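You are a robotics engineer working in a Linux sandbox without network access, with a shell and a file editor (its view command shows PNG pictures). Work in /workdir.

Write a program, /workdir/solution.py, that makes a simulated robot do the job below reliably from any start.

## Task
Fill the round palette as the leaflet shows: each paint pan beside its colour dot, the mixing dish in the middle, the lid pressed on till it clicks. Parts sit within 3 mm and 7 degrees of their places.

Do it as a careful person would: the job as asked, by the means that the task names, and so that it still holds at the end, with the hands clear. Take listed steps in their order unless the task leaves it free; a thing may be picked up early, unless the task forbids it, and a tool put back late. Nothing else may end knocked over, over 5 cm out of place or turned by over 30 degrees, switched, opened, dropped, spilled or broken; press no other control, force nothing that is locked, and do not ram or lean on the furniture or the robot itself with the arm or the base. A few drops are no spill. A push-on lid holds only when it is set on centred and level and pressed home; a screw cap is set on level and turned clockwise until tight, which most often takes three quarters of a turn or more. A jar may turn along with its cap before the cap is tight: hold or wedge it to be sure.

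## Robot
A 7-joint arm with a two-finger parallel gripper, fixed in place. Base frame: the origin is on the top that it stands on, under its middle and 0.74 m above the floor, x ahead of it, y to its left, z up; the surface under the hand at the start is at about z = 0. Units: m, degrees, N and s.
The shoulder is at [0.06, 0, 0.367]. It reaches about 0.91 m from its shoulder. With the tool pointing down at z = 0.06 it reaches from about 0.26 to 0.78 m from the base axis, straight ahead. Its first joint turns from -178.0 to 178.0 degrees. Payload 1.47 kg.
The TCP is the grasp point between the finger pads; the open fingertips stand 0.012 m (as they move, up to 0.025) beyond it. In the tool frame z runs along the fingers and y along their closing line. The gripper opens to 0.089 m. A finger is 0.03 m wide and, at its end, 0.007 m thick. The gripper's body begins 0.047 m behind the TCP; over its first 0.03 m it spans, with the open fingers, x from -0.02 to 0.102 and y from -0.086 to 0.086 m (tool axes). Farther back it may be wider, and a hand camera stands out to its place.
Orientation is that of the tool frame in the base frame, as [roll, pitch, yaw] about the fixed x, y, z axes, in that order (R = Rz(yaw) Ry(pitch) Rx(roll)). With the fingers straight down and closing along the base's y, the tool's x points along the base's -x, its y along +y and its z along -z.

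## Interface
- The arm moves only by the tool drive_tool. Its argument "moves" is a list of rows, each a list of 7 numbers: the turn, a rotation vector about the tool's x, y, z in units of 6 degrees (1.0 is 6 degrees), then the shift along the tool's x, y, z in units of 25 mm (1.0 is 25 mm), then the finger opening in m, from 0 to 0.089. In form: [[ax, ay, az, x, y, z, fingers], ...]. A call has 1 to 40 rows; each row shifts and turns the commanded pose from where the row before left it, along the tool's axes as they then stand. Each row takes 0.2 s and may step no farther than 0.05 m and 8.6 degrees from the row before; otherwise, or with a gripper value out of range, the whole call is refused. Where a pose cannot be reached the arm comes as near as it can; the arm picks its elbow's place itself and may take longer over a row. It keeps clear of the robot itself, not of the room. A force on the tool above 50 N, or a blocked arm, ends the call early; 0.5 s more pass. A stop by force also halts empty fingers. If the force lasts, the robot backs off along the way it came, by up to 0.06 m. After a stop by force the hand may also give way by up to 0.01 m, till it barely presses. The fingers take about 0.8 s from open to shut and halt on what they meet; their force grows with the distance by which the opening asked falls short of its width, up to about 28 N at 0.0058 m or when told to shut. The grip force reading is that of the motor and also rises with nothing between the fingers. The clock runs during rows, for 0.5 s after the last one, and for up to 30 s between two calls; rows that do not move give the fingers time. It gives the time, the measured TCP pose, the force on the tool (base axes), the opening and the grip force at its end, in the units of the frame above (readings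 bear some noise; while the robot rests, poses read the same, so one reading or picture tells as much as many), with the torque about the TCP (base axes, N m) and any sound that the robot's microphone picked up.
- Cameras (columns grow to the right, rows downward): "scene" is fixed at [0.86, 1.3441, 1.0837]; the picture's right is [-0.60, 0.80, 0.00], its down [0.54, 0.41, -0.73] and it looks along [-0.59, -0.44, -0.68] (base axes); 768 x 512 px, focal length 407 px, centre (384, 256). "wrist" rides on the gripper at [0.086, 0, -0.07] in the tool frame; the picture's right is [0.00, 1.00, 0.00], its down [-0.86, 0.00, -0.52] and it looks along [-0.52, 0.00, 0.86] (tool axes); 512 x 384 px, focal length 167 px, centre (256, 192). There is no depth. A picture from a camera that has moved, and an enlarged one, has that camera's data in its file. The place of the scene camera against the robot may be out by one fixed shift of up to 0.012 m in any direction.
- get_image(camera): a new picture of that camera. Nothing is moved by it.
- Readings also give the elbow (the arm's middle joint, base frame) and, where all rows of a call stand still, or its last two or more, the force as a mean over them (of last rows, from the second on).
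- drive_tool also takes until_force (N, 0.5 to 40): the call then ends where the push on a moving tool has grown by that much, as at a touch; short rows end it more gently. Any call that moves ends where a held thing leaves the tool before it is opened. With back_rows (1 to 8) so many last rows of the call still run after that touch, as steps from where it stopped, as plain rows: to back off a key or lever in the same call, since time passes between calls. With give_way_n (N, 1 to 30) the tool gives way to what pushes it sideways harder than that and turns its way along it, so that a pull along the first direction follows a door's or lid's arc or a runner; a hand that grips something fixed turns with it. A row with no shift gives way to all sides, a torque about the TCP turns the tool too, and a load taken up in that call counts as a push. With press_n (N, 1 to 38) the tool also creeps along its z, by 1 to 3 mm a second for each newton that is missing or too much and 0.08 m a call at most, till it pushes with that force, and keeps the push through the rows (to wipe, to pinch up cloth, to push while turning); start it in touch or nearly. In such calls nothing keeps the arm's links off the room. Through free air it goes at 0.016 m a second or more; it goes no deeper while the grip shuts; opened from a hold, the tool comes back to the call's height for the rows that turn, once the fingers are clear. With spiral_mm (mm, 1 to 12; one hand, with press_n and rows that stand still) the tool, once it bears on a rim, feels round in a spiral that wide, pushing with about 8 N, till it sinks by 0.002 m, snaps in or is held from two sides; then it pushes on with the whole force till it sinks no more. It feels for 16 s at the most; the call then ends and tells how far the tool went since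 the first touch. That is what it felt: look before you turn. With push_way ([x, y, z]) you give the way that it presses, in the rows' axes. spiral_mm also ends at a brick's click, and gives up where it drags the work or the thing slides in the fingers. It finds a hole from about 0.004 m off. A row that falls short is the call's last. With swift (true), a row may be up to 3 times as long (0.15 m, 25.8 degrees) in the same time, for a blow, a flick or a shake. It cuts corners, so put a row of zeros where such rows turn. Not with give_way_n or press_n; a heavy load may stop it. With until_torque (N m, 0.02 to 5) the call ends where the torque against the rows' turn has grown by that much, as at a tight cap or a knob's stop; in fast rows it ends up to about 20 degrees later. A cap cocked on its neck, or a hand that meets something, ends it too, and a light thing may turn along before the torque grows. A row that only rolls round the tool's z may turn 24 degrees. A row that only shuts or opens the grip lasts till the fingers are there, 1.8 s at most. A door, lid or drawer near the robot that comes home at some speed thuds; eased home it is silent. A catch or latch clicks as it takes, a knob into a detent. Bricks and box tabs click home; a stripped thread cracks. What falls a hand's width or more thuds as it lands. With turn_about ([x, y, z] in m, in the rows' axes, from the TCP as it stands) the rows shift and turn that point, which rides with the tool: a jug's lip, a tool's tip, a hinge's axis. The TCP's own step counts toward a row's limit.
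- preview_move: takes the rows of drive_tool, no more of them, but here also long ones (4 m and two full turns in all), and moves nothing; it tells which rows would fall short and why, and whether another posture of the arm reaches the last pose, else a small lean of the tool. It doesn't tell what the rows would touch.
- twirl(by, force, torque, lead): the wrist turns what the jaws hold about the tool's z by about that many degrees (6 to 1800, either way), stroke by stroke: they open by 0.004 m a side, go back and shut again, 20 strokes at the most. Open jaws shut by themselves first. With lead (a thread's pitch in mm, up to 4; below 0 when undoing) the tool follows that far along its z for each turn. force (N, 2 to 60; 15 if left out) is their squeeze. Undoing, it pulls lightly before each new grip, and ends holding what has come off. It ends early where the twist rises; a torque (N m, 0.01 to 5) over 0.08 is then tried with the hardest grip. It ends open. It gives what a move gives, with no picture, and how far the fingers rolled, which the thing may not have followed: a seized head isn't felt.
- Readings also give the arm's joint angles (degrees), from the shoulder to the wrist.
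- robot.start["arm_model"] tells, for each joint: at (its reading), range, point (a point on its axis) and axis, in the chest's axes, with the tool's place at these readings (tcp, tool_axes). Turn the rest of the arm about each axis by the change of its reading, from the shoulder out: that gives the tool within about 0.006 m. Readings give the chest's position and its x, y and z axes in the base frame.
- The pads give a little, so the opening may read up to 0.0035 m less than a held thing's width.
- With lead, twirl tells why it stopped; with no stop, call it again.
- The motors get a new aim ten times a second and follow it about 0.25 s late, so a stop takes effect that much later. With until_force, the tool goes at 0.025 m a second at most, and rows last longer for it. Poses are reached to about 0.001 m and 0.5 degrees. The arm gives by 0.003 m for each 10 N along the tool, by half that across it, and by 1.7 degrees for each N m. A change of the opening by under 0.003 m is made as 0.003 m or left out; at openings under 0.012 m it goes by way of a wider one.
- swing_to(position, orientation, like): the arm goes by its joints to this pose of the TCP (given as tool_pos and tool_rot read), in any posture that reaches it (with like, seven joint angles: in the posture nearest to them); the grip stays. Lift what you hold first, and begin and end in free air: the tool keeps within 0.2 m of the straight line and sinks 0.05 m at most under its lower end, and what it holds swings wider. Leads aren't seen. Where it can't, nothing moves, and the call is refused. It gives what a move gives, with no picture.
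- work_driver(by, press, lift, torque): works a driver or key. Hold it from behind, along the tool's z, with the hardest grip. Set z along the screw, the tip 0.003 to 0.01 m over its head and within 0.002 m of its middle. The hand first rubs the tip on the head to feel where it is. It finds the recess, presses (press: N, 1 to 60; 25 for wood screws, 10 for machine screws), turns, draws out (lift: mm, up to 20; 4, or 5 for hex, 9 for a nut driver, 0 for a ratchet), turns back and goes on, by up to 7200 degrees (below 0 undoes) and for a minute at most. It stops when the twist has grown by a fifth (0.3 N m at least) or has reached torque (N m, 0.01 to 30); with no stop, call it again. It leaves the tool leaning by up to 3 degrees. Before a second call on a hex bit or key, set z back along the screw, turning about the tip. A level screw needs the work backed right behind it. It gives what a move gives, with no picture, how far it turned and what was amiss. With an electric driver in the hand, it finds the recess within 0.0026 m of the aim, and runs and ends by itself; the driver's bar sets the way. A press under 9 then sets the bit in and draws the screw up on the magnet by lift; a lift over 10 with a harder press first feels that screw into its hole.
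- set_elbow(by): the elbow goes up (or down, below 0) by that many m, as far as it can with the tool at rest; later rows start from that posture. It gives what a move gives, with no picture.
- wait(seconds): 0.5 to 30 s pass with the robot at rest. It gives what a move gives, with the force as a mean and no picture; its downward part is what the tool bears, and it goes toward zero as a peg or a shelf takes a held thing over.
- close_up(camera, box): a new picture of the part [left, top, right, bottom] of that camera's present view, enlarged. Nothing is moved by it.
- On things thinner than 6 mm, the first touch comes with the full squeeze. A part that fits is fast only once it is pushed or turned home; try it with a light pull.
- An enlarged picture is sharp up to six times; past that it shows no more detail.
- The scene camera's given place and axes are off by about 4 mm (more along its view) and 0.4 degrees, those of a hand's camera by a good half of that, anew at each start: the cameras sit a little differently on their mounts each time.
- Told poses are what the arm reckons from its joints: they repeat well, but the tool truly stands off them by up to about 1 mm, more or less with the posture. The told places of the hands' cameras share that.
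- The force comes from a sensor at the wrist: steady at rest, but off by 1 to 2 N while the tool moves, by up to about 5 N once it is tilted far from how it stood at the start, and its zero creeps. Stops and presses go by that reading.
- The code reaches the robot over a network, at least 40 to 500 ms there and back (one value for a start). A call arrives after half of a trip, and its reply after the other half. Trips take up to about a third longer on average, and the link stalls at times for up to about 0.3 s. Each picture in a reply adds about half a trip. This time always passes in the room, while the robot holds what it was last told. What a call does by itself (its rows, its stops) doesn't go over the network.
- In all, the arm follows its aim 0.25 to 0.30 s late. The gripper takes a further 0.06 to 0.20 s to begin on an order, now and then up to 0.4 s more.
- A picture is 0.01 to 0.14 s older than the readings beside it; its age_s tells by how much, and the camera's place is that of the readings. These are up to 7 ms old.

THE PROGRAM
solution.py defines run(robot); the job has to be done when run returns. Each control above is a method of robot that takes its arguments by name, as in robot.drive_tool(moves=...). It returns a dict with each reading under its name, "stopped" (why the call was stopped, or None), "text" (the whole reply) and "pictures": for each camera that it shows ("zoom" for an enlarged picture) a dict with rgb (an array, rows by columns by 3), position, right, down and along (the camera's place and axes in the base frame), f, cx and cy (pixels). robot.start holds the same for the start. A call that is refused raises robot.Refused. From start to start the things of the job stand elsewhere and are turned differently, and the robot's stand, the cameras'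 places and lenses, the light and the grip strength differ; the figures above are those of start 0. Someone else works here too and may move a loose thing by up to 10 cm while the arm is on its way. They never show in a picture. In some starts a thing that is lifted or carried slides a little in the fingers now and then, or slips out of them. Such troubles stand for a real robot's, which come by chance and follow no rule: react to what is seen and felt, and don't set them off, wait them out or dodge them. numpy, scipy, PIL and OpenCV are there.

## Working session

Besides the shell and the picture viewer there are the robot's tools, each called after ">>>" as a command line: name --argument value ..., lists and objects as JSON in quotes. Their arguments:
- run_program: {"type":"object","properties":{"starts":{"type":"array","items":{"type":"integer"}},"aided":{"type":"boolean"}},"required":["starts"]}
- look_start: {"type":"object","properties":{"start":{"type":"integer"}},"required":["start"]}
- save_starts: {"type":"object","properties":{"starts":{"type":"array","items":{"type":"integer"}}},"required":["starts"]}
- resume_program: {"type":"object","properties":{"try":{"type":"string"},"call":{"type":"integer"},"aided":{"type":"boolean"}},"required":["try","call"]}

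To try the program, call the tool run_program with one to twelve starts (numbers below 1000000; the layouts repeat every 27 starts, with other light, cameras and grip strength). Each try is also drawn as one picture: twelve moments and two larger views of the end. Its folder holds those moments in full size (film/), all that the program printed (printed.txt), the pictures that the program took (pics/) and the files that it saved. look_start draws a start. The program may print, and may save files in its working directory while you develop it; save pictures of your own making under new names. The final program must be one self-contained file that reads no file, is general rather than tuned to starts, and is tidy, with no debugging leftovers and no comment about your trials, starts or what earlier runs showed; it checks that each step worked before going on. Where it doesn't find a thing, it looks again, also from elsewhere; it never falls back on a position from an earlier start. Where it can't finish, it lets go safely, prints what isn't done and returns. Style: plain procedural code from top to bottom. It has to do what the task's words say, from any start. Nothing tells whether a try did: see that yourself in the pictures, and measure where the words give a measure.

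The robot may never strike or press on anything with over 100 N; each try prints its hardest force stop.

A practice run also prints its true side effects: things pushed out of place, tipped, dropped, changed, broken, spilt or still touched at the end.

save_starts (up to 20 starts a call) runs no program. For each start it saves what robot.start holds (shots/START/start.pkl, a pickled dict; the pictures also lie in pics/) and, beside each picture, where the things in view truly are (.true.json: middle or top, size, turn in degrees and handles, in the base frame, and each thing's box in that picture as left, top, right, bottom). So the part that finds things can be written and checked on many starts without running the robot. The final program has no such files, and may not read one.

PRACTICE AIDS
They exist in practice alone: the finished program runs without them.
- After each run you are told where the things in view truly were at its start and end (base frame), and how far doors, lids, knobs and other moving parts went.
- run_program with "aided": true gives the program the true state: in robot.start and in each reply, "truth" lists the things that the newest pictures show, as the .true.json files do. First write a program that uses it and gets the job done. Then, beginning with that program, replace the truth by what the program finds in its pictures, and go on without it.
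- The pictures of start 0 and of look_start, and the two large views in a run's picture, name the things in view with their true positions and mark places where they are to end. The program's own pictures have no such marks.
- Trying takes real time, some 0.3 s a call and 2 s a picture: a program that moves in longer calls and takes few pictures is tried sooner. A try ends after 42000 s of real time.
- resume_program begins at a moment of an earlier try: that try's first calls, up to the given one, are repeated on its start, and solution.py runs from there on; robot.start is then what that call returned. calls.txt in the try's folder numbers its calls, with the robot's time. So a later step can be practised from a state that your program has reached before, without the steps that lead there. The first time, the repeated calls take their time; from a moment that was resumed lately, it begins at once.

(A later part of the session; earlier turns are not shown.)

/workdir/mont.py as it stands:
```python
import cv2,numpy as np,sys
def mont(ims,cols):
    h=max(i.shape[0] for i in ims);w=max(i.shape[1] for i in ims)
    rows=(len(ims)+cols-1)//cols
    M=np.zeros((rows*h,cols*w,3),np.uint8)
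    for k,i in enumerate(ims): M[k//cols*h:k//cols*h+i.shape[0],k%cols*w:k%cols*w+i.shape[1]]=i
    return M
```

View /workdir/m1.png

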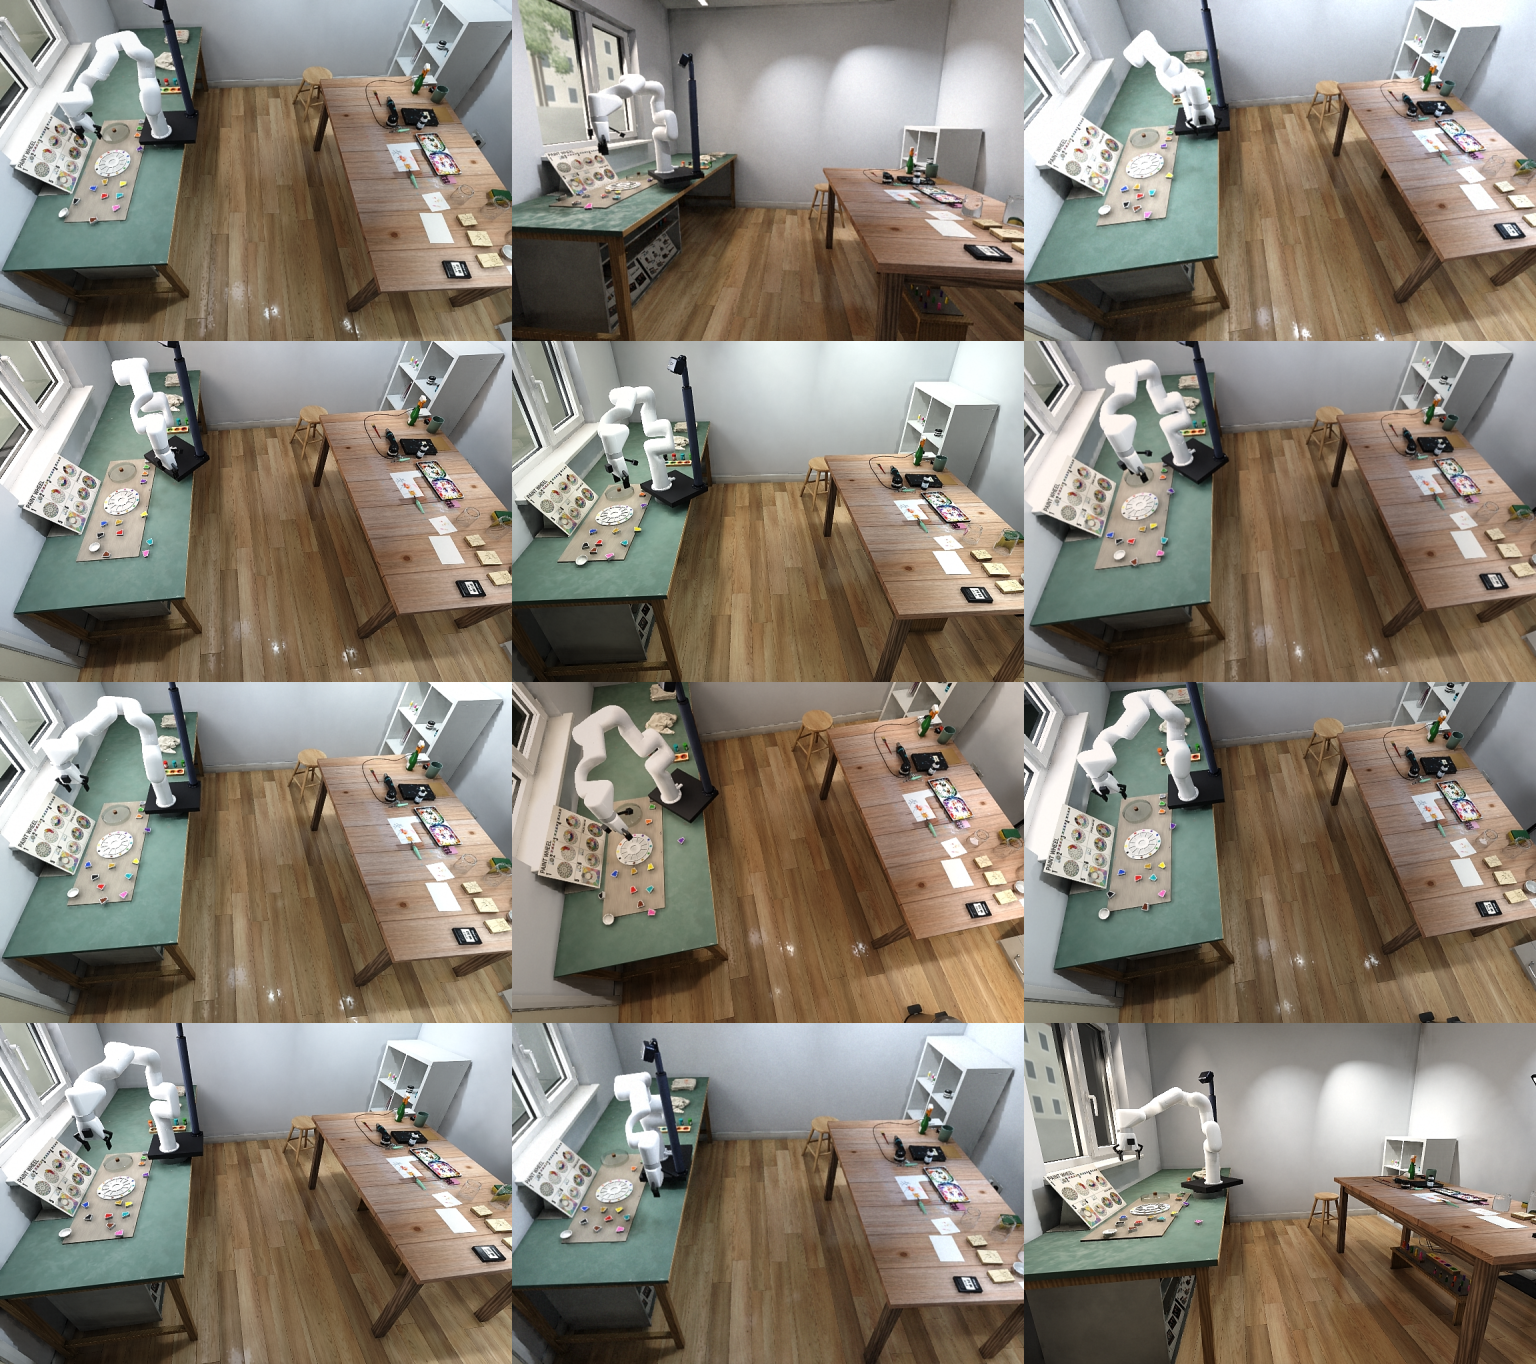

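View /workdir/m2.png

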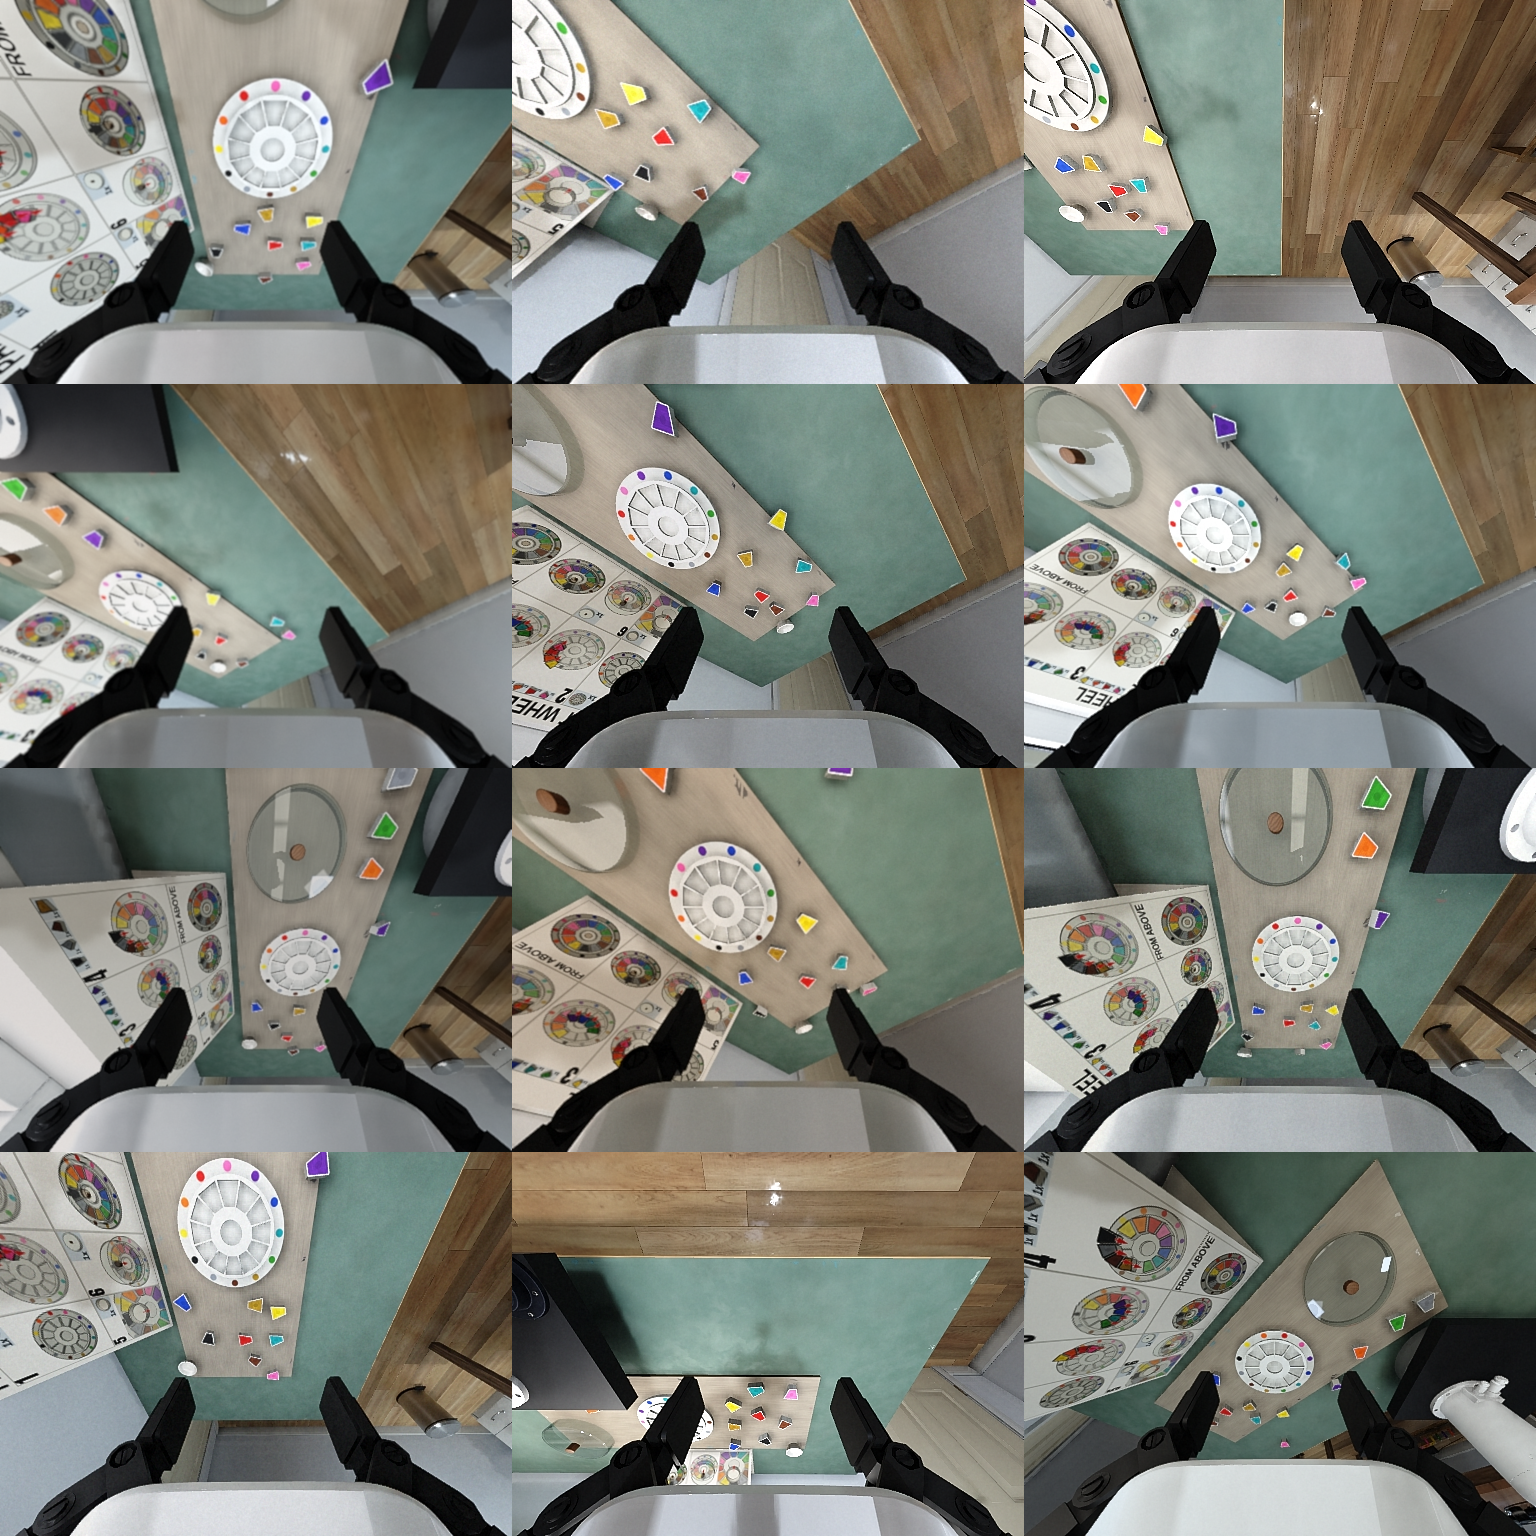

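```bash
cd /workdir; cat > base.py <<'E'
import numpy as np, cv2, pickle
from scipy.spatial.transform import Rotation as Rot
def pose(r): return np.array(r['tool_pos']), Rot.from_euler('xyz', r['tool_rot'], degrees=True).as_matrix()
def down(yaw):
    "tool x points along yaw (deg)"
    c,s=np.cos(np.radians(yaw)),np.sin(np.radians(yaw))
    return np.array([[c,s,0],[s,-c,0],[0,0,-1.]])
def rows_to(p,R,p1,R1,op,step=0.04,ang=8.0):
    rv=Rot.from_matrix(R.T@R1).as_rotvec()
    n=int(max(1,np.ceil(np.linalg.norm(p1-p)/step),np.ceil(np.degrees(np.linalg.norm(rv))/ang)))
    rows=[];Rk=R
    for k in range(n):
        d=Rk.T@(p1-p)/n
        rows.append([*(np.degrees(rv)/n/6),*(d/0.025),op])
        Rk=Rk@Rot.from_rotvec(rv/n).as_matrix()
    return [[float(x) for x in r] for r in rows]
def proj(pic,P):
    d=np.asarray(P)-pic['position']
    z=d@pic['along']
    return np.stack([pic['cx']+pic['f']*(d@pic['right'])/z,pic['cy']+pic['f']*(d@pic['down'])/z],-1)
E
cat > ex.py <<'E'
def run(robot):
    S={'r':robot.start}
    T={t['name']:t for t in robot.start['truth']}
    print(robot.start['truth'])
    def go(p1,R1,op=0.089):
        p,R=pose(S['r'])
        rows=rows_to(p,R,np.array(p1,float),R1,op)
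        S['r']=robot.drive_tool(moves=rows)
        print(S['r']['text'],list(S['r'].keys()),list(S['r'].get('pictures',{})))
    def zoom(cam,P,half):
        pic=robot.get_image(camera=cam)['pictures'][cam]
        u,v=proj(pic,P)
        r=robot.close_up(camera=cam,box=[int(u-half*4/3),int(v-half),int(u+half*4/3),int(v+half)])
        print(r['text'],{k:(v if k!='rgb' else v.shape) for k,v in r['pictures']['zoom'].items()})
    zoom('scene',T['leaflet']['centre'],64)
    zoom('scene',T['round palette']['centre'],40)
    go([0.42,-0.1,0.33],down(135))
    zoom('wrist',T['leaflet']['centre'],100)
    c=np.array(T['round palette']['centre'])
    go(c+[0.0,0,0.12],down(225))
    zoom('wrist',c,100)
    zoom('wrist',c,32)
    c=np.array(T['red paint pan']['centre'])
    go(c+[0.0,0,0.08],down(225))
    zoom('wrist',c,32)
    c=np.array(T['mixing dish']['centre'])
    go(c+[0.0,0,0.08],down(225))
    zoom('wrist',c,40)
    go([0.4,0,0.15],down(180))
    c=np.array(T['clear palette lid']['centre'])
    go(c+[0.0,0,0.12],down(130))
    zoom('wrist',c,90)
    p,R=pose(S['r'])
    for tgt in ([0.19,-0.086,0.02],[0.16,-0.1,0.02],[0.1,-0.15,0.02],[0.8,0.2,0.02]):
        r=robot.preview_move(moves=rows_to(p,R,np.array(tgt),R,0.05,step=1))
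        print(r)
E
cat base.py ex.py > solution.py
```

```text
(no output)
```

>>> run_program --starts '[0]' --aided true

```text
start 0: the program ran to its end; ended at 22 s after 26 calls; force stops 0; side effects: none; picture: runs/004_start0/film.png
truly, at the start (base frame, m): yellow paint pan middle [0.316, 0.147, 0.014], turned -10.0 degrees; orange paint pan middle [0.188, -0.086, 0.018], turned 61.0 degrees; red paint pan middle [0.532, 0.139, 0.018], turned -130.0 degrees; pink paint pan middle [0.535, 0.305, 0.018], turned 161.0 degrees; purple paint pan middle [0.21, 0.022, 0.018], turned -55.0 degrees; blue paint pan middle [0.538, -0.004, 0.018], turned -132.0 degrees; teal paint pan middle [0.46, 0.188, 0.018], turned -85.0 degrees; gold paint pan middle [0.49, 0.087, 0.018], turned 35.0 degrees; brown paint pan middle [0.585, 0.183, 0.018], turned -147.0 degrees; black paint pan middle [0.605, 0.093, 0.018], turned 49.0 degrees; mixing dish middle [0.677, 0.226, 0.016], turned 159.0 degrees; clear palette lid middle [0.225, -0.26, 0.033], turned -135.0 degrees; leaflet middle [0.55, -0.272, 0.133], turned -137.0 degrees; round palette middle [0.373, -0.048, 0.018], turned -135.0 degrees; palette board middle [0.373, -0.048, 0.005], turned -135.0 degrees
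truly, at the end (base frame, m): yellow paint pan middle [0.316, 0.147, 0.014], turned -10.0 degrees; orange paint pan middle [0.188, -0.086, 0.018], turned 61.0 degrees; red paint pan middle [0.532, 0.139, 0.018], turned -130.0 degrees; pink paint pan middle [0.535, 0.305, 0.018], turned 161.0 degrees; purple paint pan middle [0.21, 0.022, 0.018], turned -55.0 degrees; blue paint pan middle [0.538, -0.004, 0.018], turned -132.0 degrees; teal paint pan middle [0.46, 0.188, 0.018], turned -85.0 degrees; green paint pan middle [0.09, -0.175, 0.018], turned -155.0 degrees; gold paint pan middle [0.49, 0.087, 0.018], turned 35.0 degrees; brown paint pan middle [0.585, 0.183, 0.018], turned -147.0 degrees; grey paint pan middle [0.045, -0.221, 0.018], turned -143.0 degrees; black paint pan middle [0.605, 0.093, 0.018], turned 49.0 degrees; mixing dish middle [0.677, 0.226, 0.016], turned 159.0 degrees; clear palette lid middle [0.225, -0.26, 0.033], turned -135.0 degrees; round palette middle [0.373, -0.048, 0.018], turned -135.0 degrees; palette board middle [0.373, -0.048, 0.005], turned -135.0 degrees
 is at the shoulder); short by 0.382 m and 0.0 degrees; no clear posture reaches the last pose from here)', 'truth': [{'name': 'yellow paint pan', 'centre': [0.316, 0.147, 0.014], 'size': [0.037, 0.036, 0.017], 'yaw': -10.0, 'tilt': 15, 'foot_top_z': [-0.001, 0.029]}, {'name': 'orange paint pan', 'centre': [0.188, -0.086, 0.018], 'size': [0.037, 0.036, 0.017], 'yaw': 61.0, 'tilt': 0, 'foot_top_z': [0.009, 0.026]}, {'name': 'red paint pan', 'centre': [0.532, 0.139, 0.018], 'size': [0.037, 0.036, 0.017], 'yaw': -130.0, 'tilt': 0, 'foot_top_z': [0.009, 0.026]}, {'name': 'pink paint pan', 'centre': [0.535, 0.305, 0.018], 'size': [0.037, 0.036, 0.017], 'yaw': 161.0, 'tilt': 0, 'foot_top_z':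 [0.009, 0.026]}, {'name': 'purple paint pan', 'centre': [0.21, 0.022, 0.018], 'size': [0.037, 0.036, 0.017], 'yaw': -55.0, 'tilt': 0, 'foot_top_z': [0.009, 0.026]}, {'name': 'blue paint pan', 'centre': [0.538, -0.004, 0.018], 'size': [0.037, 0.036, 0.017], 'yaw': -132.0, 'tilt': 0, 'foot_top_z': [0.009, 0.026]}, {'name': 'teal paint pan', 'centre': [0.46, 0.188, 0.018], 'size': [0.037, 0.036, 0.017], 'yaw': -85.0, 'tilt': 0, 'foot_top_z': [0.009, 0.026]}, {'name': 'green paint pan', 'centre': [0.09, -0.175, 0.018], 'size': [0.037, 0.036, 0.017], 'yaw': -155.0, 'tilt': 0, 'foot_top_z': [0.009, 0.026]}, {'name': 'gold paint pan', 'centre': [0.49, 0.087, 0.018], 'size': [0.037, 0.036, 0.017], 'yaw': 35.0, 'tilt': 0, 'foot_top_z': [0.009, 0.026]}, {'name': 'brown paint pan', 'centre': [0.585, 0.183, 0.018], 'size': [0.037, 0.036, 0.017], 'yaw': -147.0, 'tilt': 0, 'foot_top_z': [0.009, 0.026]}, {'name': 'grey paint pan', 'centre': [0.045, -0.221, 0.018], 'size': [0.037, 0.036, 0.017], 'yaw': -143.0, 'tilt': 0, 'foot_top_z': [0.009, 0.026]}, {'name': 'black paint pan', 'centre': [0.605, 0.093, 0.018], 'size': [0.037, 0.036, 0.017], 'yaw': 49.0, 'tilt': 0, 'foot_top_z': [0.009, 0.026]}, {'name': 'mixing dish', 'centre': [0.677, 0.226, 0.016], 'size': [0.054, 0.054, 0.022], 'yaw': 159.0, 'tilt': 17, 'foot_top_z': [-0.005, 0.037]}, {'name': 'clear palette lid', 'centre': [0.225, -0.26, 0.033], 'size': [0.178, 0.178, 0.048], 'yaw': -135.0, 'tilt': 0, 'foot_top_z': [0.009, 0.057]}, {'name': 'round palette', 'centre': [0.373, -0.048, 0.018], 'size': [0.212, 0.212, 0.017], 'yaw': -135.0, 'tilt': 0, 'foot_top_z': [0.009, 0.026]}, {'name': 'palette board', 'centre': [0.373, -0.048, 0.005], 'size': [0.79, 0.33, 0.009], 'yaw': -135.0, 'tilt': 0, 'foot_top_z': [0.0, 0.009]}], 'pictures':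 {}}
```

```bash
cd /workdir/runs/004_start0; ls . pics film; cat calls.txt | cut -c1-200; cut -c1-600 printed.txt | tail -n +2
```

```text
.:
calls.txt
film
film.png
pics
printed.txt
solution.py

film:
00_0s.png
01_0s.png
02_0s.png
03_1s.png
04_1s.png
05_9s.png
06_9s.png
07_15s.png
08_15s.png
09_20s.png
10_20s.png
11_22s.png

pics:
000_scene.json
000_scene.png
000_wrist.json
000_wrist.png
001_scene.json
001_scene.png
002_zoom.json
002_zoom.png
003_scene.json
003_scene.png
004_zoom.json
004_zoom.png
006_wrist.json
006_wrist.png
007_zoom.json
007_zoom.png
010_wrist.json
010_wrist.png
011_zoom.json
011_zoom.png
012_wrist.json
012_wrist.png
013_zoom.json
013_zoom.png
015_wrist.json
015_wrist.png
016_zoom.json
016_zoom.png
019_wrist.json
019_wrist.png
020_zoom.json
020_zoom.png
024_wrist.json
024_wrist.png
025_zoom.json
025_zoom.png
1 0.1 s get_image
2 0.4 s close_up
3 0.7 s get_image
4 1.0 s close_up
5 5.0 s drive_tool
6 5.2 s get_image
7 5.5 s close_up
8 8.7 s drive_tool
9 8.9 s get_image
10 9.2 s close_up
11 9.5 s get_image
12 9.8 s close_up
13 12.2 s drive_tool
14 12.4 s get_image
15 12.7 s close_up
16 14.7 s drive_tool
17 14.9 s get_image
18 15.2 s close_up
19 18.1 s drive_tool
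20 20.4 s drive_tool
21 20.6 s get_image
22 20.9 s close_up
23 21.2 s preview_move
24 21.4 s preview_move
25 21.6 s preview_move
26 21.8 s preview_move
4.00 times; it has an f, cx and cy of its own {'position': array([0.86  , 1.3441, 1.0837]), 'right': array([-0.6007,  0.7995,  0.    ]), 'down': array([ 0.5438,  0.4085, -0.7331]), 'along': array([-0.5861, -0.4403, -0.6802]), 'f': 1626.8, 'cx': 1536.0, 'cy': 396.0, 'age_s': 0.082, 'rgb': (512, 768, 3)}
6.40 times; it has an f, cx and cy of its own {'position': array([0.86  , 1.3441, 1.0837]), 'right': array([-0.6007,  0.7995,  0.    ]), 'down': array([ 0.5438,  0.4085, -0.7331]), 'along': array([-0.5861, -0.4403, -0.6802]), 'f': 2602.9, 'cx': 1702.4, 'cy': 345.6, 'age_s': 0.095, 'rgb': (512, 768, 3)}
time: 5.0
tool_pos: [0.4198, -0.0994, 0.3297]
tool_rot: [179.8, 0.1, 134.8]
wrist_force: [0.8, 0.0, -0.3]
moment: [0.02, 0.12, 0.01]
opening: 0.0888
grasp_force: 0.1
joint angles: [74.2, 67.9, -118.3, 130.1, 55.3, 95.4, 162.1]
elbow: [0.1761, 0.24, 0.5001]
joints allow a turn about the tool's z of: [20.0, -360.0]
chest position: [0.0001, -0.0, 0.3669]
chest axes: [[1.0, 0.0, 0.0], [0.0, 1.0, 0.0], [0.0, 0.0, 1.0]] ['stopped', 'text', 'time', 'tool_pos', 'tool_rot', 'wrist_force', 'moment', 'opening', 'grasp_force', 'joint angles', 'elbow', "joints allow a turn about the tool's z of", 'chest position', 'chest axes', 'truth', 'pictures'] []
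1.92 times; it has an f, cx and cy of its own {'position': array([ 0.3594, -0.0389,  0.4013]), 'right': array([0.7076, 0.7066, 0.0057]), 'down': array([ 0.6042, -0.6092,  0.5136]), 'along': array([ 0.3663, -0.3601, -0.858 ]), 'f': 319.9, 'cx': 282.9, 'cy': 94.1, 'age_s': 0.08, 'rgb': (384, 512, 3)}
time: 8.7
tool_pos: [0.3719, -0.0485, 0.1377]
tool_rot: [-179.9, -0.4, -134.9]
wrist_force: [0.2, 0.2, 0.2]
moment: [-0.03, 0.03, 0.01]
opening: 0.0888
grasp_force: 0.1
joint angles: [90.9, 60.5, -91.7, 153.6, 74.0, 64.3, 75.5]
elbow: [0.1089, 0.2549, 0.5131]
joints allow a turn about the tool's z of: [100.0, -290.0]
chest position: [0.0001, -0.0, 0.3669]
chest axes: [[1.0, 0.0, 0.0], [0.0, 1.0, 0.0], [0.0, 0.0, 1.0]] ['stopped', 'text', 'time', 'tool_pos', 'tool_rot', 'wrist_force', 'moment', 'opening', 'grasp_force', 'joint angles', 'elbow', "joints allow a turn about the tool's z of", 'chest position', 'chest axes', 'truth', 'pictures'] []
1.92 times; it has an f, cx and cy of its own {'position': array([ 0.3119, -0.1086,  0.2101]), 'right': array([-7.058e-01,  7.084e-01, -7.000e-04]), 'down': array([0.6077, 0.6061, 0.5132]), 'along': array([ 0.364 ,  0.3618, -0.8583]), 'f': 319.5, 'cx': 257.0, 'cy': 230.4, 'age_s': 0.096, 'rgb': (384, 512, 3)}
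6.00 times; it has an f, cx and cy of its own {'position': array([ 0.312 , -0.1086,  0.2101]), 'right': array([-7.057e-01,  7.085e-01, -6.000e-04]), 'down': array([0.6078, 0.6059, 0.5133]), 'along': array([ 0.3641,  0.3619, -0.8582]), 'f': 999.7, 'cx': 259.0, 'cy': 312.0, 'age_s': 0.099, 'rgb': (384, 512, 3)}
time: 12.2
tool_pos: [0.5323, 0.1399, 0.099]
tool_rot: [179.7, 0.1, -134.8]
wrist_force: [0.5, -0.4, 0.0]
moment: [0.06, 0.07, 0.02]
opening: 0.0888
grasp_force: 0.1
joint angles: [81.9, 67.8, -74.3, 117.1, 76.2, 67.0, 105.6]
elbow: [0.1489, 0.2669, 0.4638]
joints allow a turn about the tool's z of: [70.0, -360.0]
chest position: [0.0001, -0.0, 0.3669]
chest axes: [[1.0, 0.0, 0.0], [0.0, 1.0, 0.0], [0.0, 0.0, 1.0]] ['stopped', 'text', 'time', 'tool_pos', 'tool_rot', 'wrist_force', 'moment', 'opening', 'grasp_force', 'joint angles', 'elbow', "joints allow a turn about the tool's z of", 'chest position', 'chest axes', 'truth', 'pictures'] []
6.00 times; it has an f, cx and cy of its own {'position': array([0.4724, 0.0787, 0.1704]), 'right': array([-0.7095,  0.7047,  0.0078]), 'down': array([0.6043, 0.6028, 0.5209]), 'along': array([ 0.3624,  0.3743, -0.8536]), 'f': 999.7, 'cx': 265.0, 'cy': 234.0, 'age_s': 0.106, 'rgb': (384, 512, 3)}
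time: 14.7
tool_pos: [0.6771, 0.2258, 0.0974]
tool_rot: [-179.8, 0.2, -134.9]
wrist_force: [0.3, -0.1, 0.0]
moment: [0.03, 0.04, 0.01]
opening: 0.0888
grasp_force: 0.1
joint angles: [57.6, 77.5, -68.6, 71.7, 70.7, 74.1, 125.8]
elbow: [0.2571, 0.219, 0.4121]
joints allow a turn about the tool's z of: [50.0, -310.0]
chest position: [0.0001, -0.0, 0.3669]
chest axes: [[1.0, 0.0, 0.0], [0.0, 1.0, 0.0], [0.0, 0.0, 1.0]] ['stopped', 'text', 'time', 'tool_pos', 'tool_rot', 'wrist_force', 'moment', 'opening', 'grasp_force', 'joint angles', 'elbow', "joints allow a turn about the tool's z of", 'chest position', 'chest axes', 'truth', 'pictures'] []
4.80 times; it has an f, cx and cy of its own {'position': array([0.6166, 0.1647, 0.1681]), 'right': array([-0.7087,  0.7055, -0.0023]), 'down': array([0.601 , 0.6053, 0.522 ]), 'along': array([ 0.3697,  0.3686, -0.8529]), 'f': 799.8, 'cx': 256.0, 'cy': 220.8, 'age_s': 0.099, 'rgb': (384, 512, 3)}
time: 18.1
tool_pos: [0.3988, -0.0003, 0.15]
tool_rot: [179.9, 0.1, -180.0]
wrist_force: [-0.1, 0.2, -0.3]
moment: [-0.01, 0.01, 0.0]
opening: 0.0888
grasp_force: 0.1
joint angles: [95.7, 64.7, -92.8, 149.0, 74.2, 69.9, 128.9]
elbow: [0.0859, 0.268, 0.4948]
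joints allow a turn about the tool's z of: [40.0, -340.0]
chest position: [0.0001, -0.0, 0.3669]
chest axes: [[1.0, -0.0001, 0.0], [0.0001, 1.0, 0.0], [0.0, 0.0, 1.0]] ['stopped', 'text', 'time', 'tool_pos', 'tool_rot', 'wrist_force', 'moment', 'opening', 'grasp_force', 'joint angles', 'elbow', "joints allow a turn about the tool's z of", 'chest position', 'chest axes', 'truth', 'pictures'] []
time: 20.4
tool_pos: [0.2243, -0.2595, 0.1547]
tool_rot: [179.8, -0.1, 130.0]
wrist_force: [-0.1, 0.1, 0.0]
moment: [-0.01, -0.02, 0.01]
opening: 0.0888
grasp_force: 0.1
joint angles: [45.5, 59.4, -96.8, 155.2, 70.3, 65.5, 122.8]
elbow: [0.272, 0.141, 0.521]
joints allow a turn about the tool's z of: [50.0, -340.0]
chest position: [0.0001, -0.0, 0.3669]
chest axes: [[1.0, 0.0, 0.0], [0.0, 1.0, 0.0], [0.0, 0.0, 1.0]] ['stopped', 'text', 'time', 'tool_pos', 'tool_rot', 'wrist_force', 'moment', 'opening', 'grasp_force', 'joint angles', 'elbow', "joints allow a turn about the tool's z of", 'chest position', 'chest axes', 'truth', 'pictures'] []
2.13 times; it has an f, cx and cy of its own {'position': array([ 0.1695, -0.1935,  0.2261]), 'right': array([0.7659, 0.643 , 0.0015]), 'down': array([ 0.5507, -0.6571,  0.5147]), 'along': array([ 0.3319, -0.3934, -0.8574]), 'f': 355.5, 'cx': 258.1, 'cy': 236.8, 'age_s': 0.088, 'rgb': (384, 512, 3)}
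{'stopped': None, 'text': "would fall short: row 1 (row 1: the arm would meet the robot's body; short by 0.054 m and 0.0 degrees; no clear posture reaches the last pose from here; it does with the tool turned by [-19.0, 23.0, 0.0] degrees about the base axes)", 'would fall short': "row 1 (row 1: the arm would meet the robot's body; short by 0.054 m and 0.0 degrees; no clear posture reaches the last pose from here; it does with the tool turned by [-19.0, 23.0, 0.0] degrees about the base axes)", 'truth': [{'name': 'yellow paint pan', 'centre': [0.316, 0.147, 0.014], 'size': [0.037, 0.036, 0.017
{'stopped': None, 'text': "would fall short: row 1 (row 1: the arm would meet the robot's body; short by 0.06 m and 0.0 degrees; no clear posture reaches the last pose from here)", 'would fall short': "row 1 (row 1: the arm would meet the robot's body; short by 0.06 m and 0.0 degrees; no clear posture reaches the last pose from here)", 'truth': [{'name': 'yellow paint pan', 'centre': [0.316, 0.147, 0.014], 'size': [0.037, 0.036, 0.017], 'yaw': -10.0, 'tilt': 15, 'foot_top_z': [-0.001, 0.029]}, {'name': 'orange paint pan', 'centre': [0.188, -0.086, 0.018], 'size': [0.037, 0.036, 0.017], 'yaw': 
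{'stopped': None, 'text': "would fall short: row 1 (row 1: the arm would meet the robot's body; short by 0.048 m and 0.0 degrees; no clear posture reaches the last pose from here)", 'would fall short': "row 1 (row 1: the arm would meet the robot's body; short by 0.048 m and 0.0 degrees; no clear posture reaches the last pose from here)", 'truth': [{'name': 'yellow paint pan', 'centre': [0.316, 0.147, 0.014], 'size': [0.037, 0.036, 0.017], 'yaw': -10.0, 'tilt': 15, 'foot_top_z': [-0.001, 0.029]}, {'name': 'orange paint pan', 'centre': [0.188, -0.086, 0.018], 'size': [0.037, 0.036, 0.017], 'yaw'
{'stopped': None, 'text': 'would fall short: row 1 (row 1: joint 7 at its end (1 is at the shoulder); short by 0.382 m and 0.0 degrees; no clear posture reaches the last pose from here)', 'would fall short': 'row 1 (row 1: joint 7 at its end (1 is at the shoulder); short by 0.382 m and 0.0 degrees; no clear posture reaches the last pose from here)', 'truth': [{'name': 'yellow paint pan', 'centre': [0.316, 0.147, 0.014], 'size': [0.037, 0.036, 0.017], 'yaw': -10.0, 'tilt': 15, 'foot_top_z': [-0.001, 0.029]}, {'name': 'orange paint pan', 'centre': [0.188, -0.086, 0.018], 'size': [0.037, 0.036, 0
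```

```bash
cd /workdir; python3 -c "
from mont import *
P='runs/004_start0/pics/'
cv2.imwrite('m1.png',mont([cv2.imread(P+n+'.png') for n in ('002_zoom','004_zoom')],2))
cv2.imwrite('m2.png',mont([cv2.resize(cv2.imread(P+n+'.png'),None,fx=1.4,fy=1.4,interpolation=cv2.INTER_CUBIC) for n in ('007_zoom','011_zoom','013_zoom','016_zoom','020_zoom','025_zoom')],2))
"
```

```text
(no output)
```

View /workdir/m1.png

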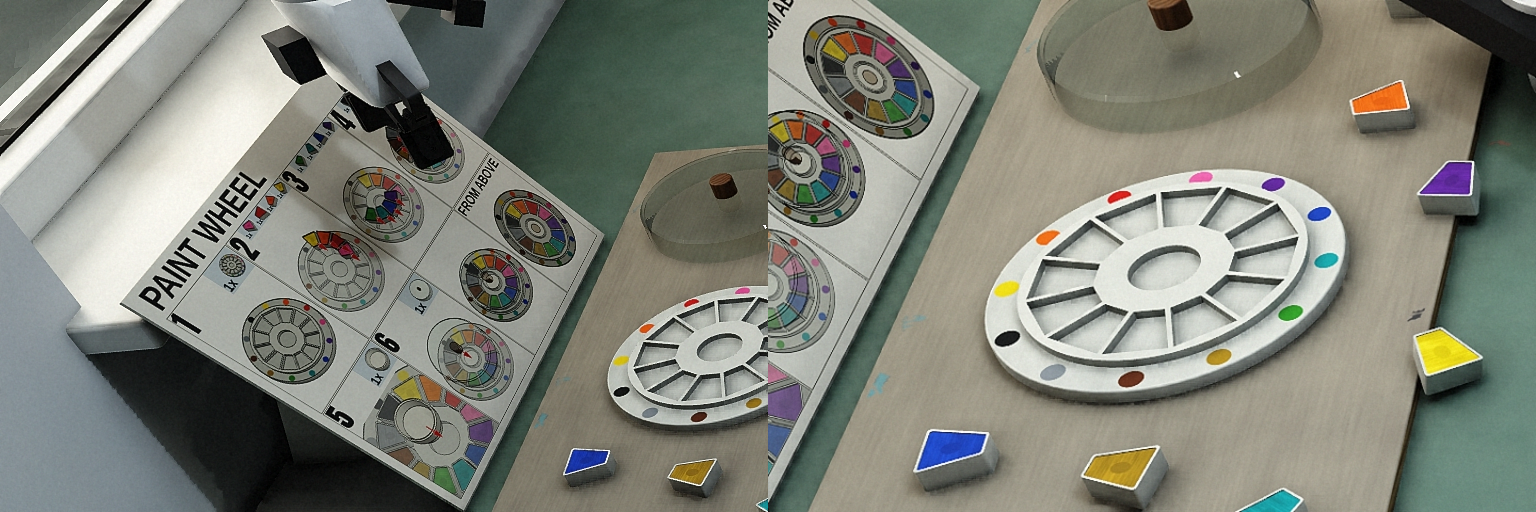

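View /workdir/m2.png

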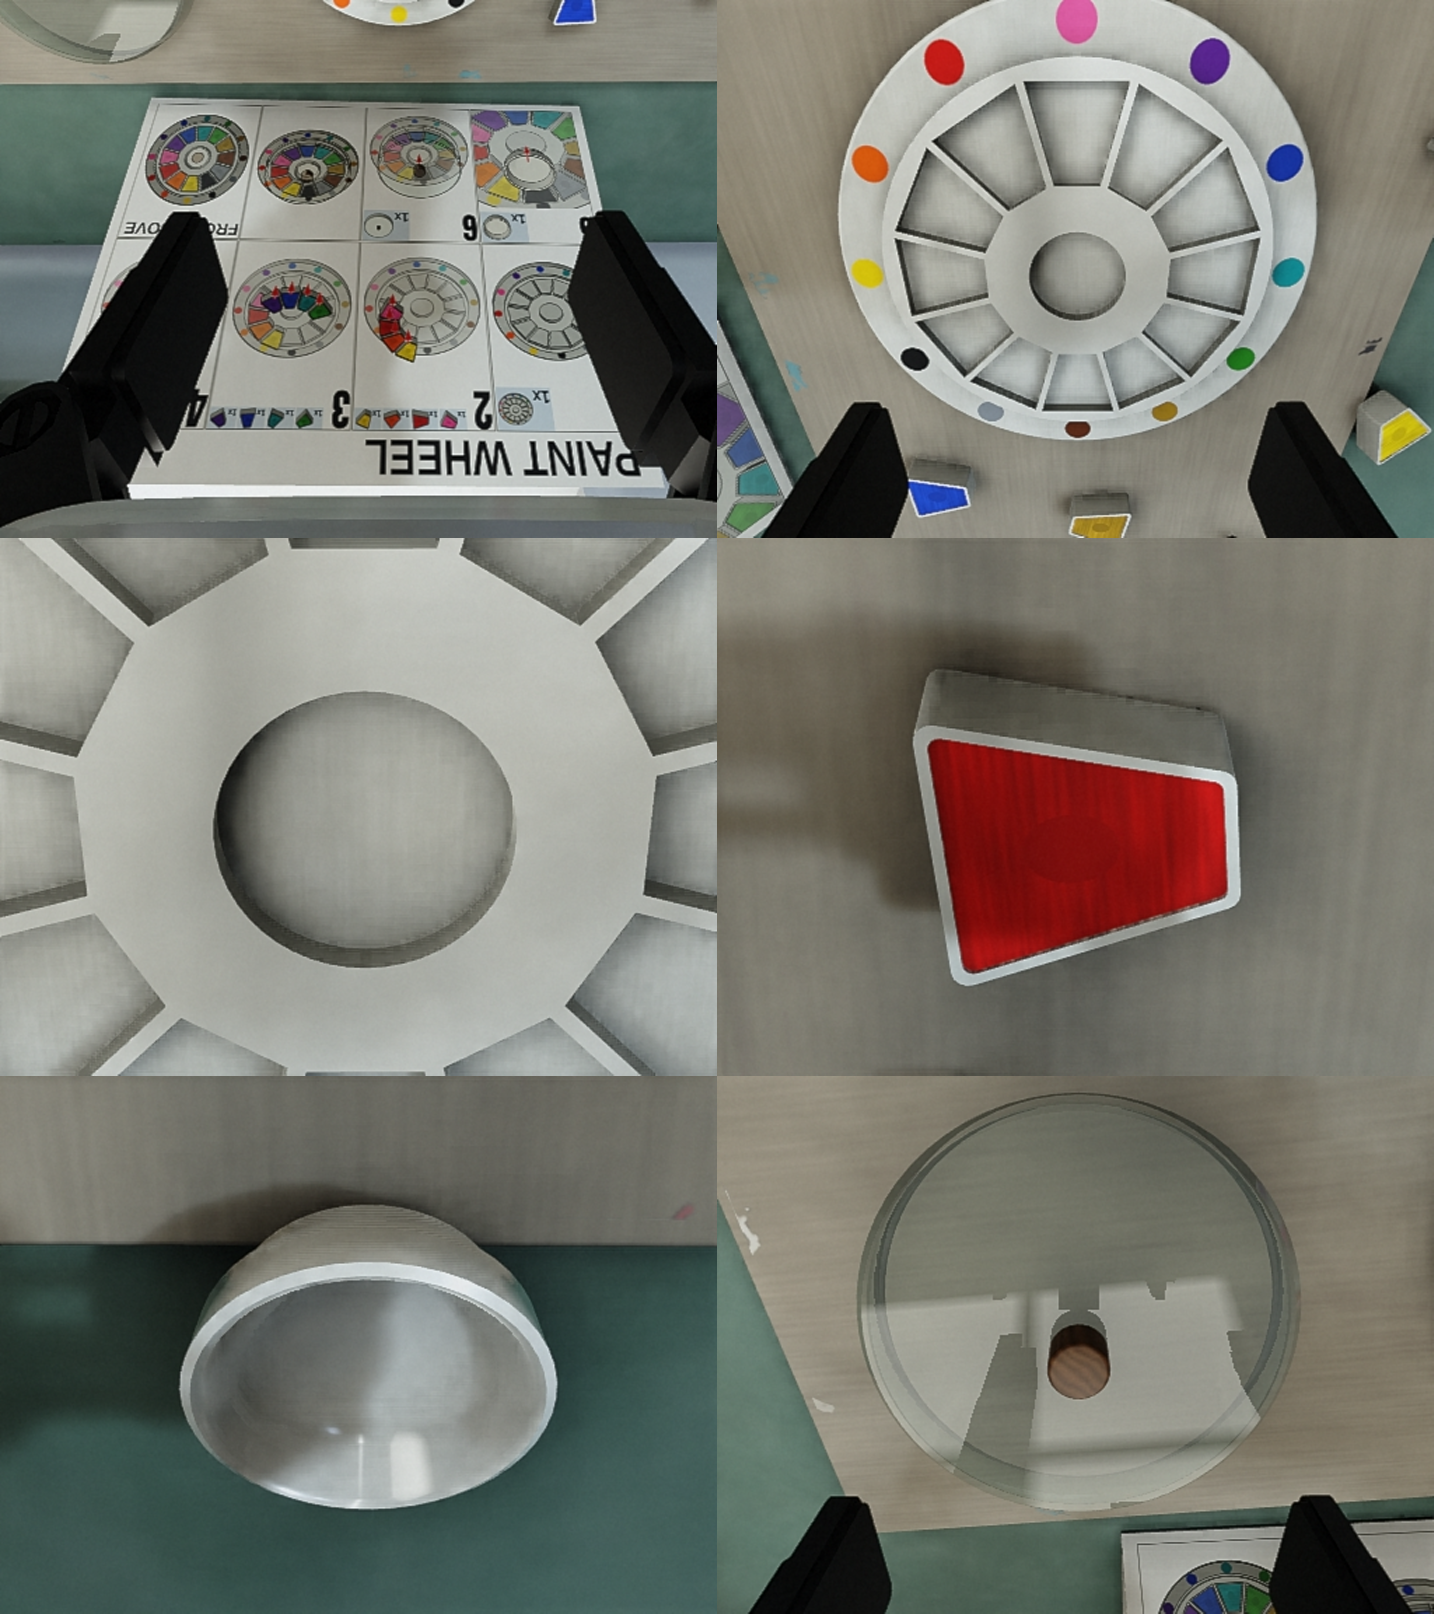

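View /workdir/runs/004_start0/film.png

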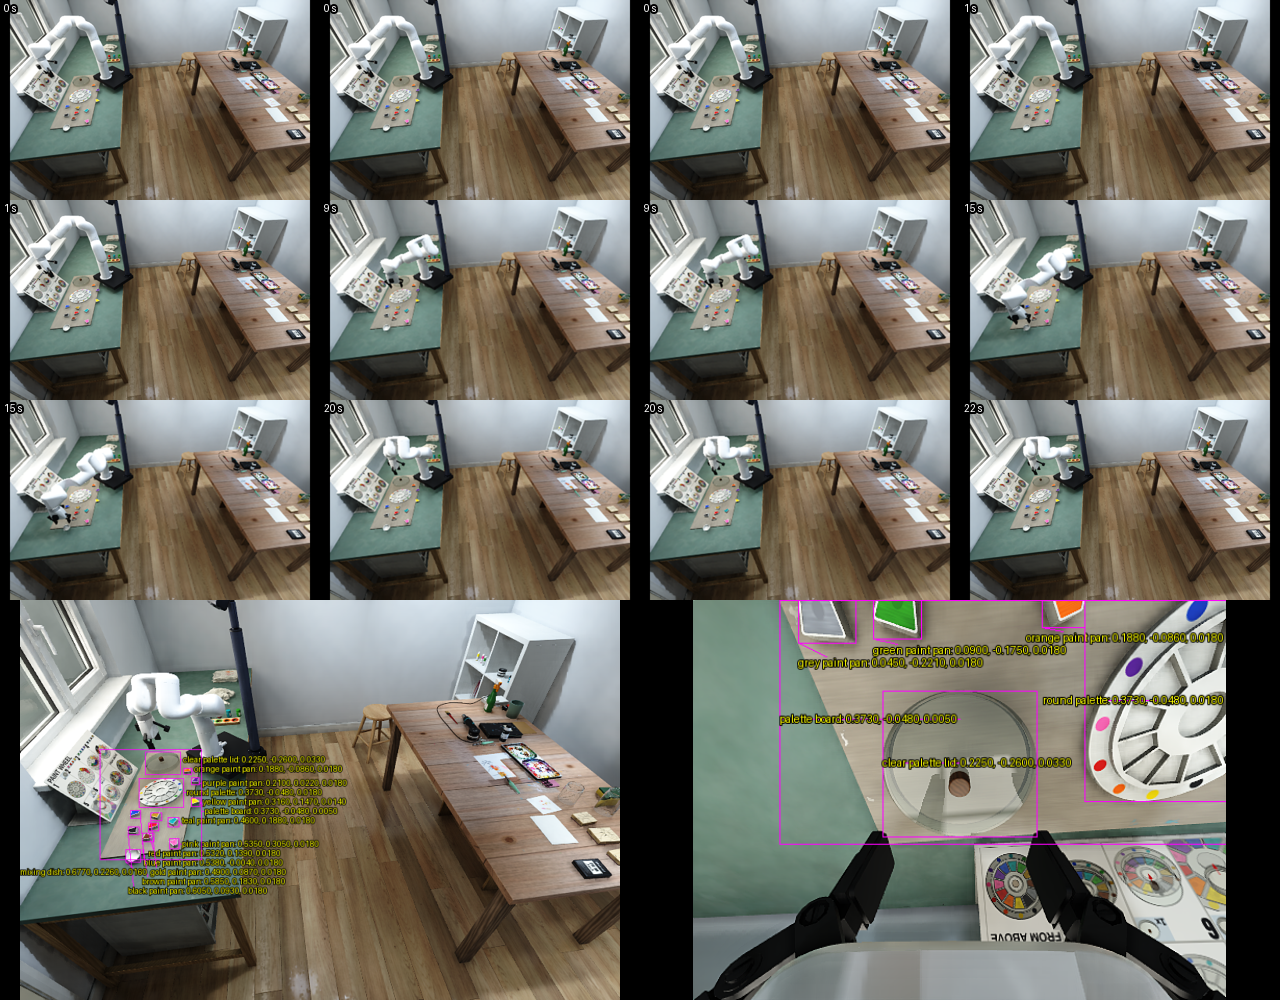

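```bash
cd /workdir; cat > kin0.py <<'E'
import pickle,numpy as np
np.set_printoptions(precision=4,suppress=True,linewidth=150)
from scipy.spatial.transform import Rotation as Rot
for s in (0,1,2,15):
    d=pickle.load(open(f'shots/{s}/start.pkl','rb'));m=d['arm_model']
    P=np.array(m['point']);A=np.array(m['axis']);T=np.array(m['tcp']);R=np.array(m['tool_axes']).T
    for j in range(7):
        Q=Rot.from_rotvec(-np.radians(m['at'][j])*A[j]/np.linalg.norm(A[j])).as_matrix()
        o=P[j].copy()
        P[j+1:]=(P[j+1:]-o)@Q.T+o;A[j+1:]=A[j+1:]@Q.T;T=Q@(T-o)+o;R=Q@R
    print(s,m['range']);print(np.c_[P,A]);print(T,R)
E
python3 kin0.py
```

```text
0 [[-175.0, 175.0], [-116.0, 118.0], [-175.0, 175.0], [-3.0, 181.0], [-175.0, 175.0], [-95.0, 178.0], [-175.0, 175.0]]
[[ 0.06    0.      0.      0.      0.      1.    ]
 [ 0.06    0.      0.     -0.0001  1.      0.    ]
 [ 0.06   -0.      0.293   0.0001  0.      1.    ]
 [ 0.1125 -0.      0.293   0.      1.      0.    ]
 [ 0.035  -0.      0.6355  0.     -0.      1.    ]
 [ 0.035  -0.      0.6355  0.      1.      0.0001]
 [-0.0411  0.      0.7325  0.     -0.      1.    ]]
[-0.0411  0.      0.8823] [[-1.     -0.0001  0.    ]
 [ 0.0001 -1.     -0.    ]
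 [ 0.     -0.      1.    ]]
1 [[-175.0, 175.0], [-116.0, 118.0], [-175.0, 175.0], [-3.0, 181.0], [-175.0, 175.0], [-95.0, 178.0], [-175.0, 175.0]]
[[ 0.06    0.      0.      0.      0.      1.    ]
 [ 0.06    0.      0.      0.0001  1.      0.    ]
 [ 0.06   -0.      0.293   0.0001  0.      1.    ]
 [ 0.1125 -0.      0.293   0.0001  1.      0.    ]
 [ 0.0349 -0.      0.6355 -0.0001  0.      1.    ]
 [ 0.0349 -0.      0.6355 -0.      1.     -0.    ]
 [-0.0411 -0.      0.7326 -0.      0.      1.    ]]
[-0.041  -0.      0.8824] [[-1. -0. -0.]
 [ 0. -1.  0.]
 [-0.  0.  1.]]
2 [[-175.0, 175.0], [-116.0, 118.0], [-175.0, 175.0], [-3.0, 181.0], [-175.0, 175.0], [-95.0, 178.0], [-175.0, 175.0]]
[[ 0.06    0.      0.      0.      0.      1.    ]
 [ 0.06    0.      0.      0.      1.      0.    ]
 [ 0.06    0.      0.293  -0.      0.      1.    ]
 [ 0.1125 -0.      0.293  -0.0001  1.      0.    ]
 [ 0.035  -0.      0.6355  0.0001 -0.      1.    ]
 [ 0.035  -0.      0.6355 -0.0001  1.      0.    ]
 [-0.041  -0.      0.7325 -0.0001  0.      1.    ]]
[-0.041   0.      0.8823] [[-1.      0.     -0.0001]
 [-0.     -1.      0.    ]
 [-0.0001  0.      1.    ]]
15 [[-175.0, 175.0], [-116.0, 118.0], [-175.0, 175.0], [-3.0, 181.0], [-175.0, 175.0], [-95.0, 178.0], [-175.0, 175.0]]
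[[ 0.06    0.      0.      0.      0.      1.    ]
 [ 0.06    0.      0.      0.      1.      0.    ]
 [ 0.06    0.      0.293  -0.     -0.      1.    ]
 [ 0.1125  0.0001  0.2931  0.0001  0.9999  0.    ]
 [ 0.035   0.0001  0.6356  0.     -0.      1.    ]
 [ 0.035   0.0001  0.6356  0.      1.     -0.    ]
 [-0.041   0.0001  0.7327  0.0001  0.      1.    ]]
[-0.0411  0.0001  0.8825] [[-1.     -0.0002  0.0001]
 [ 0.0002 -1.      0.    ]
 [ 0.0001  0.      1.    ]]
```

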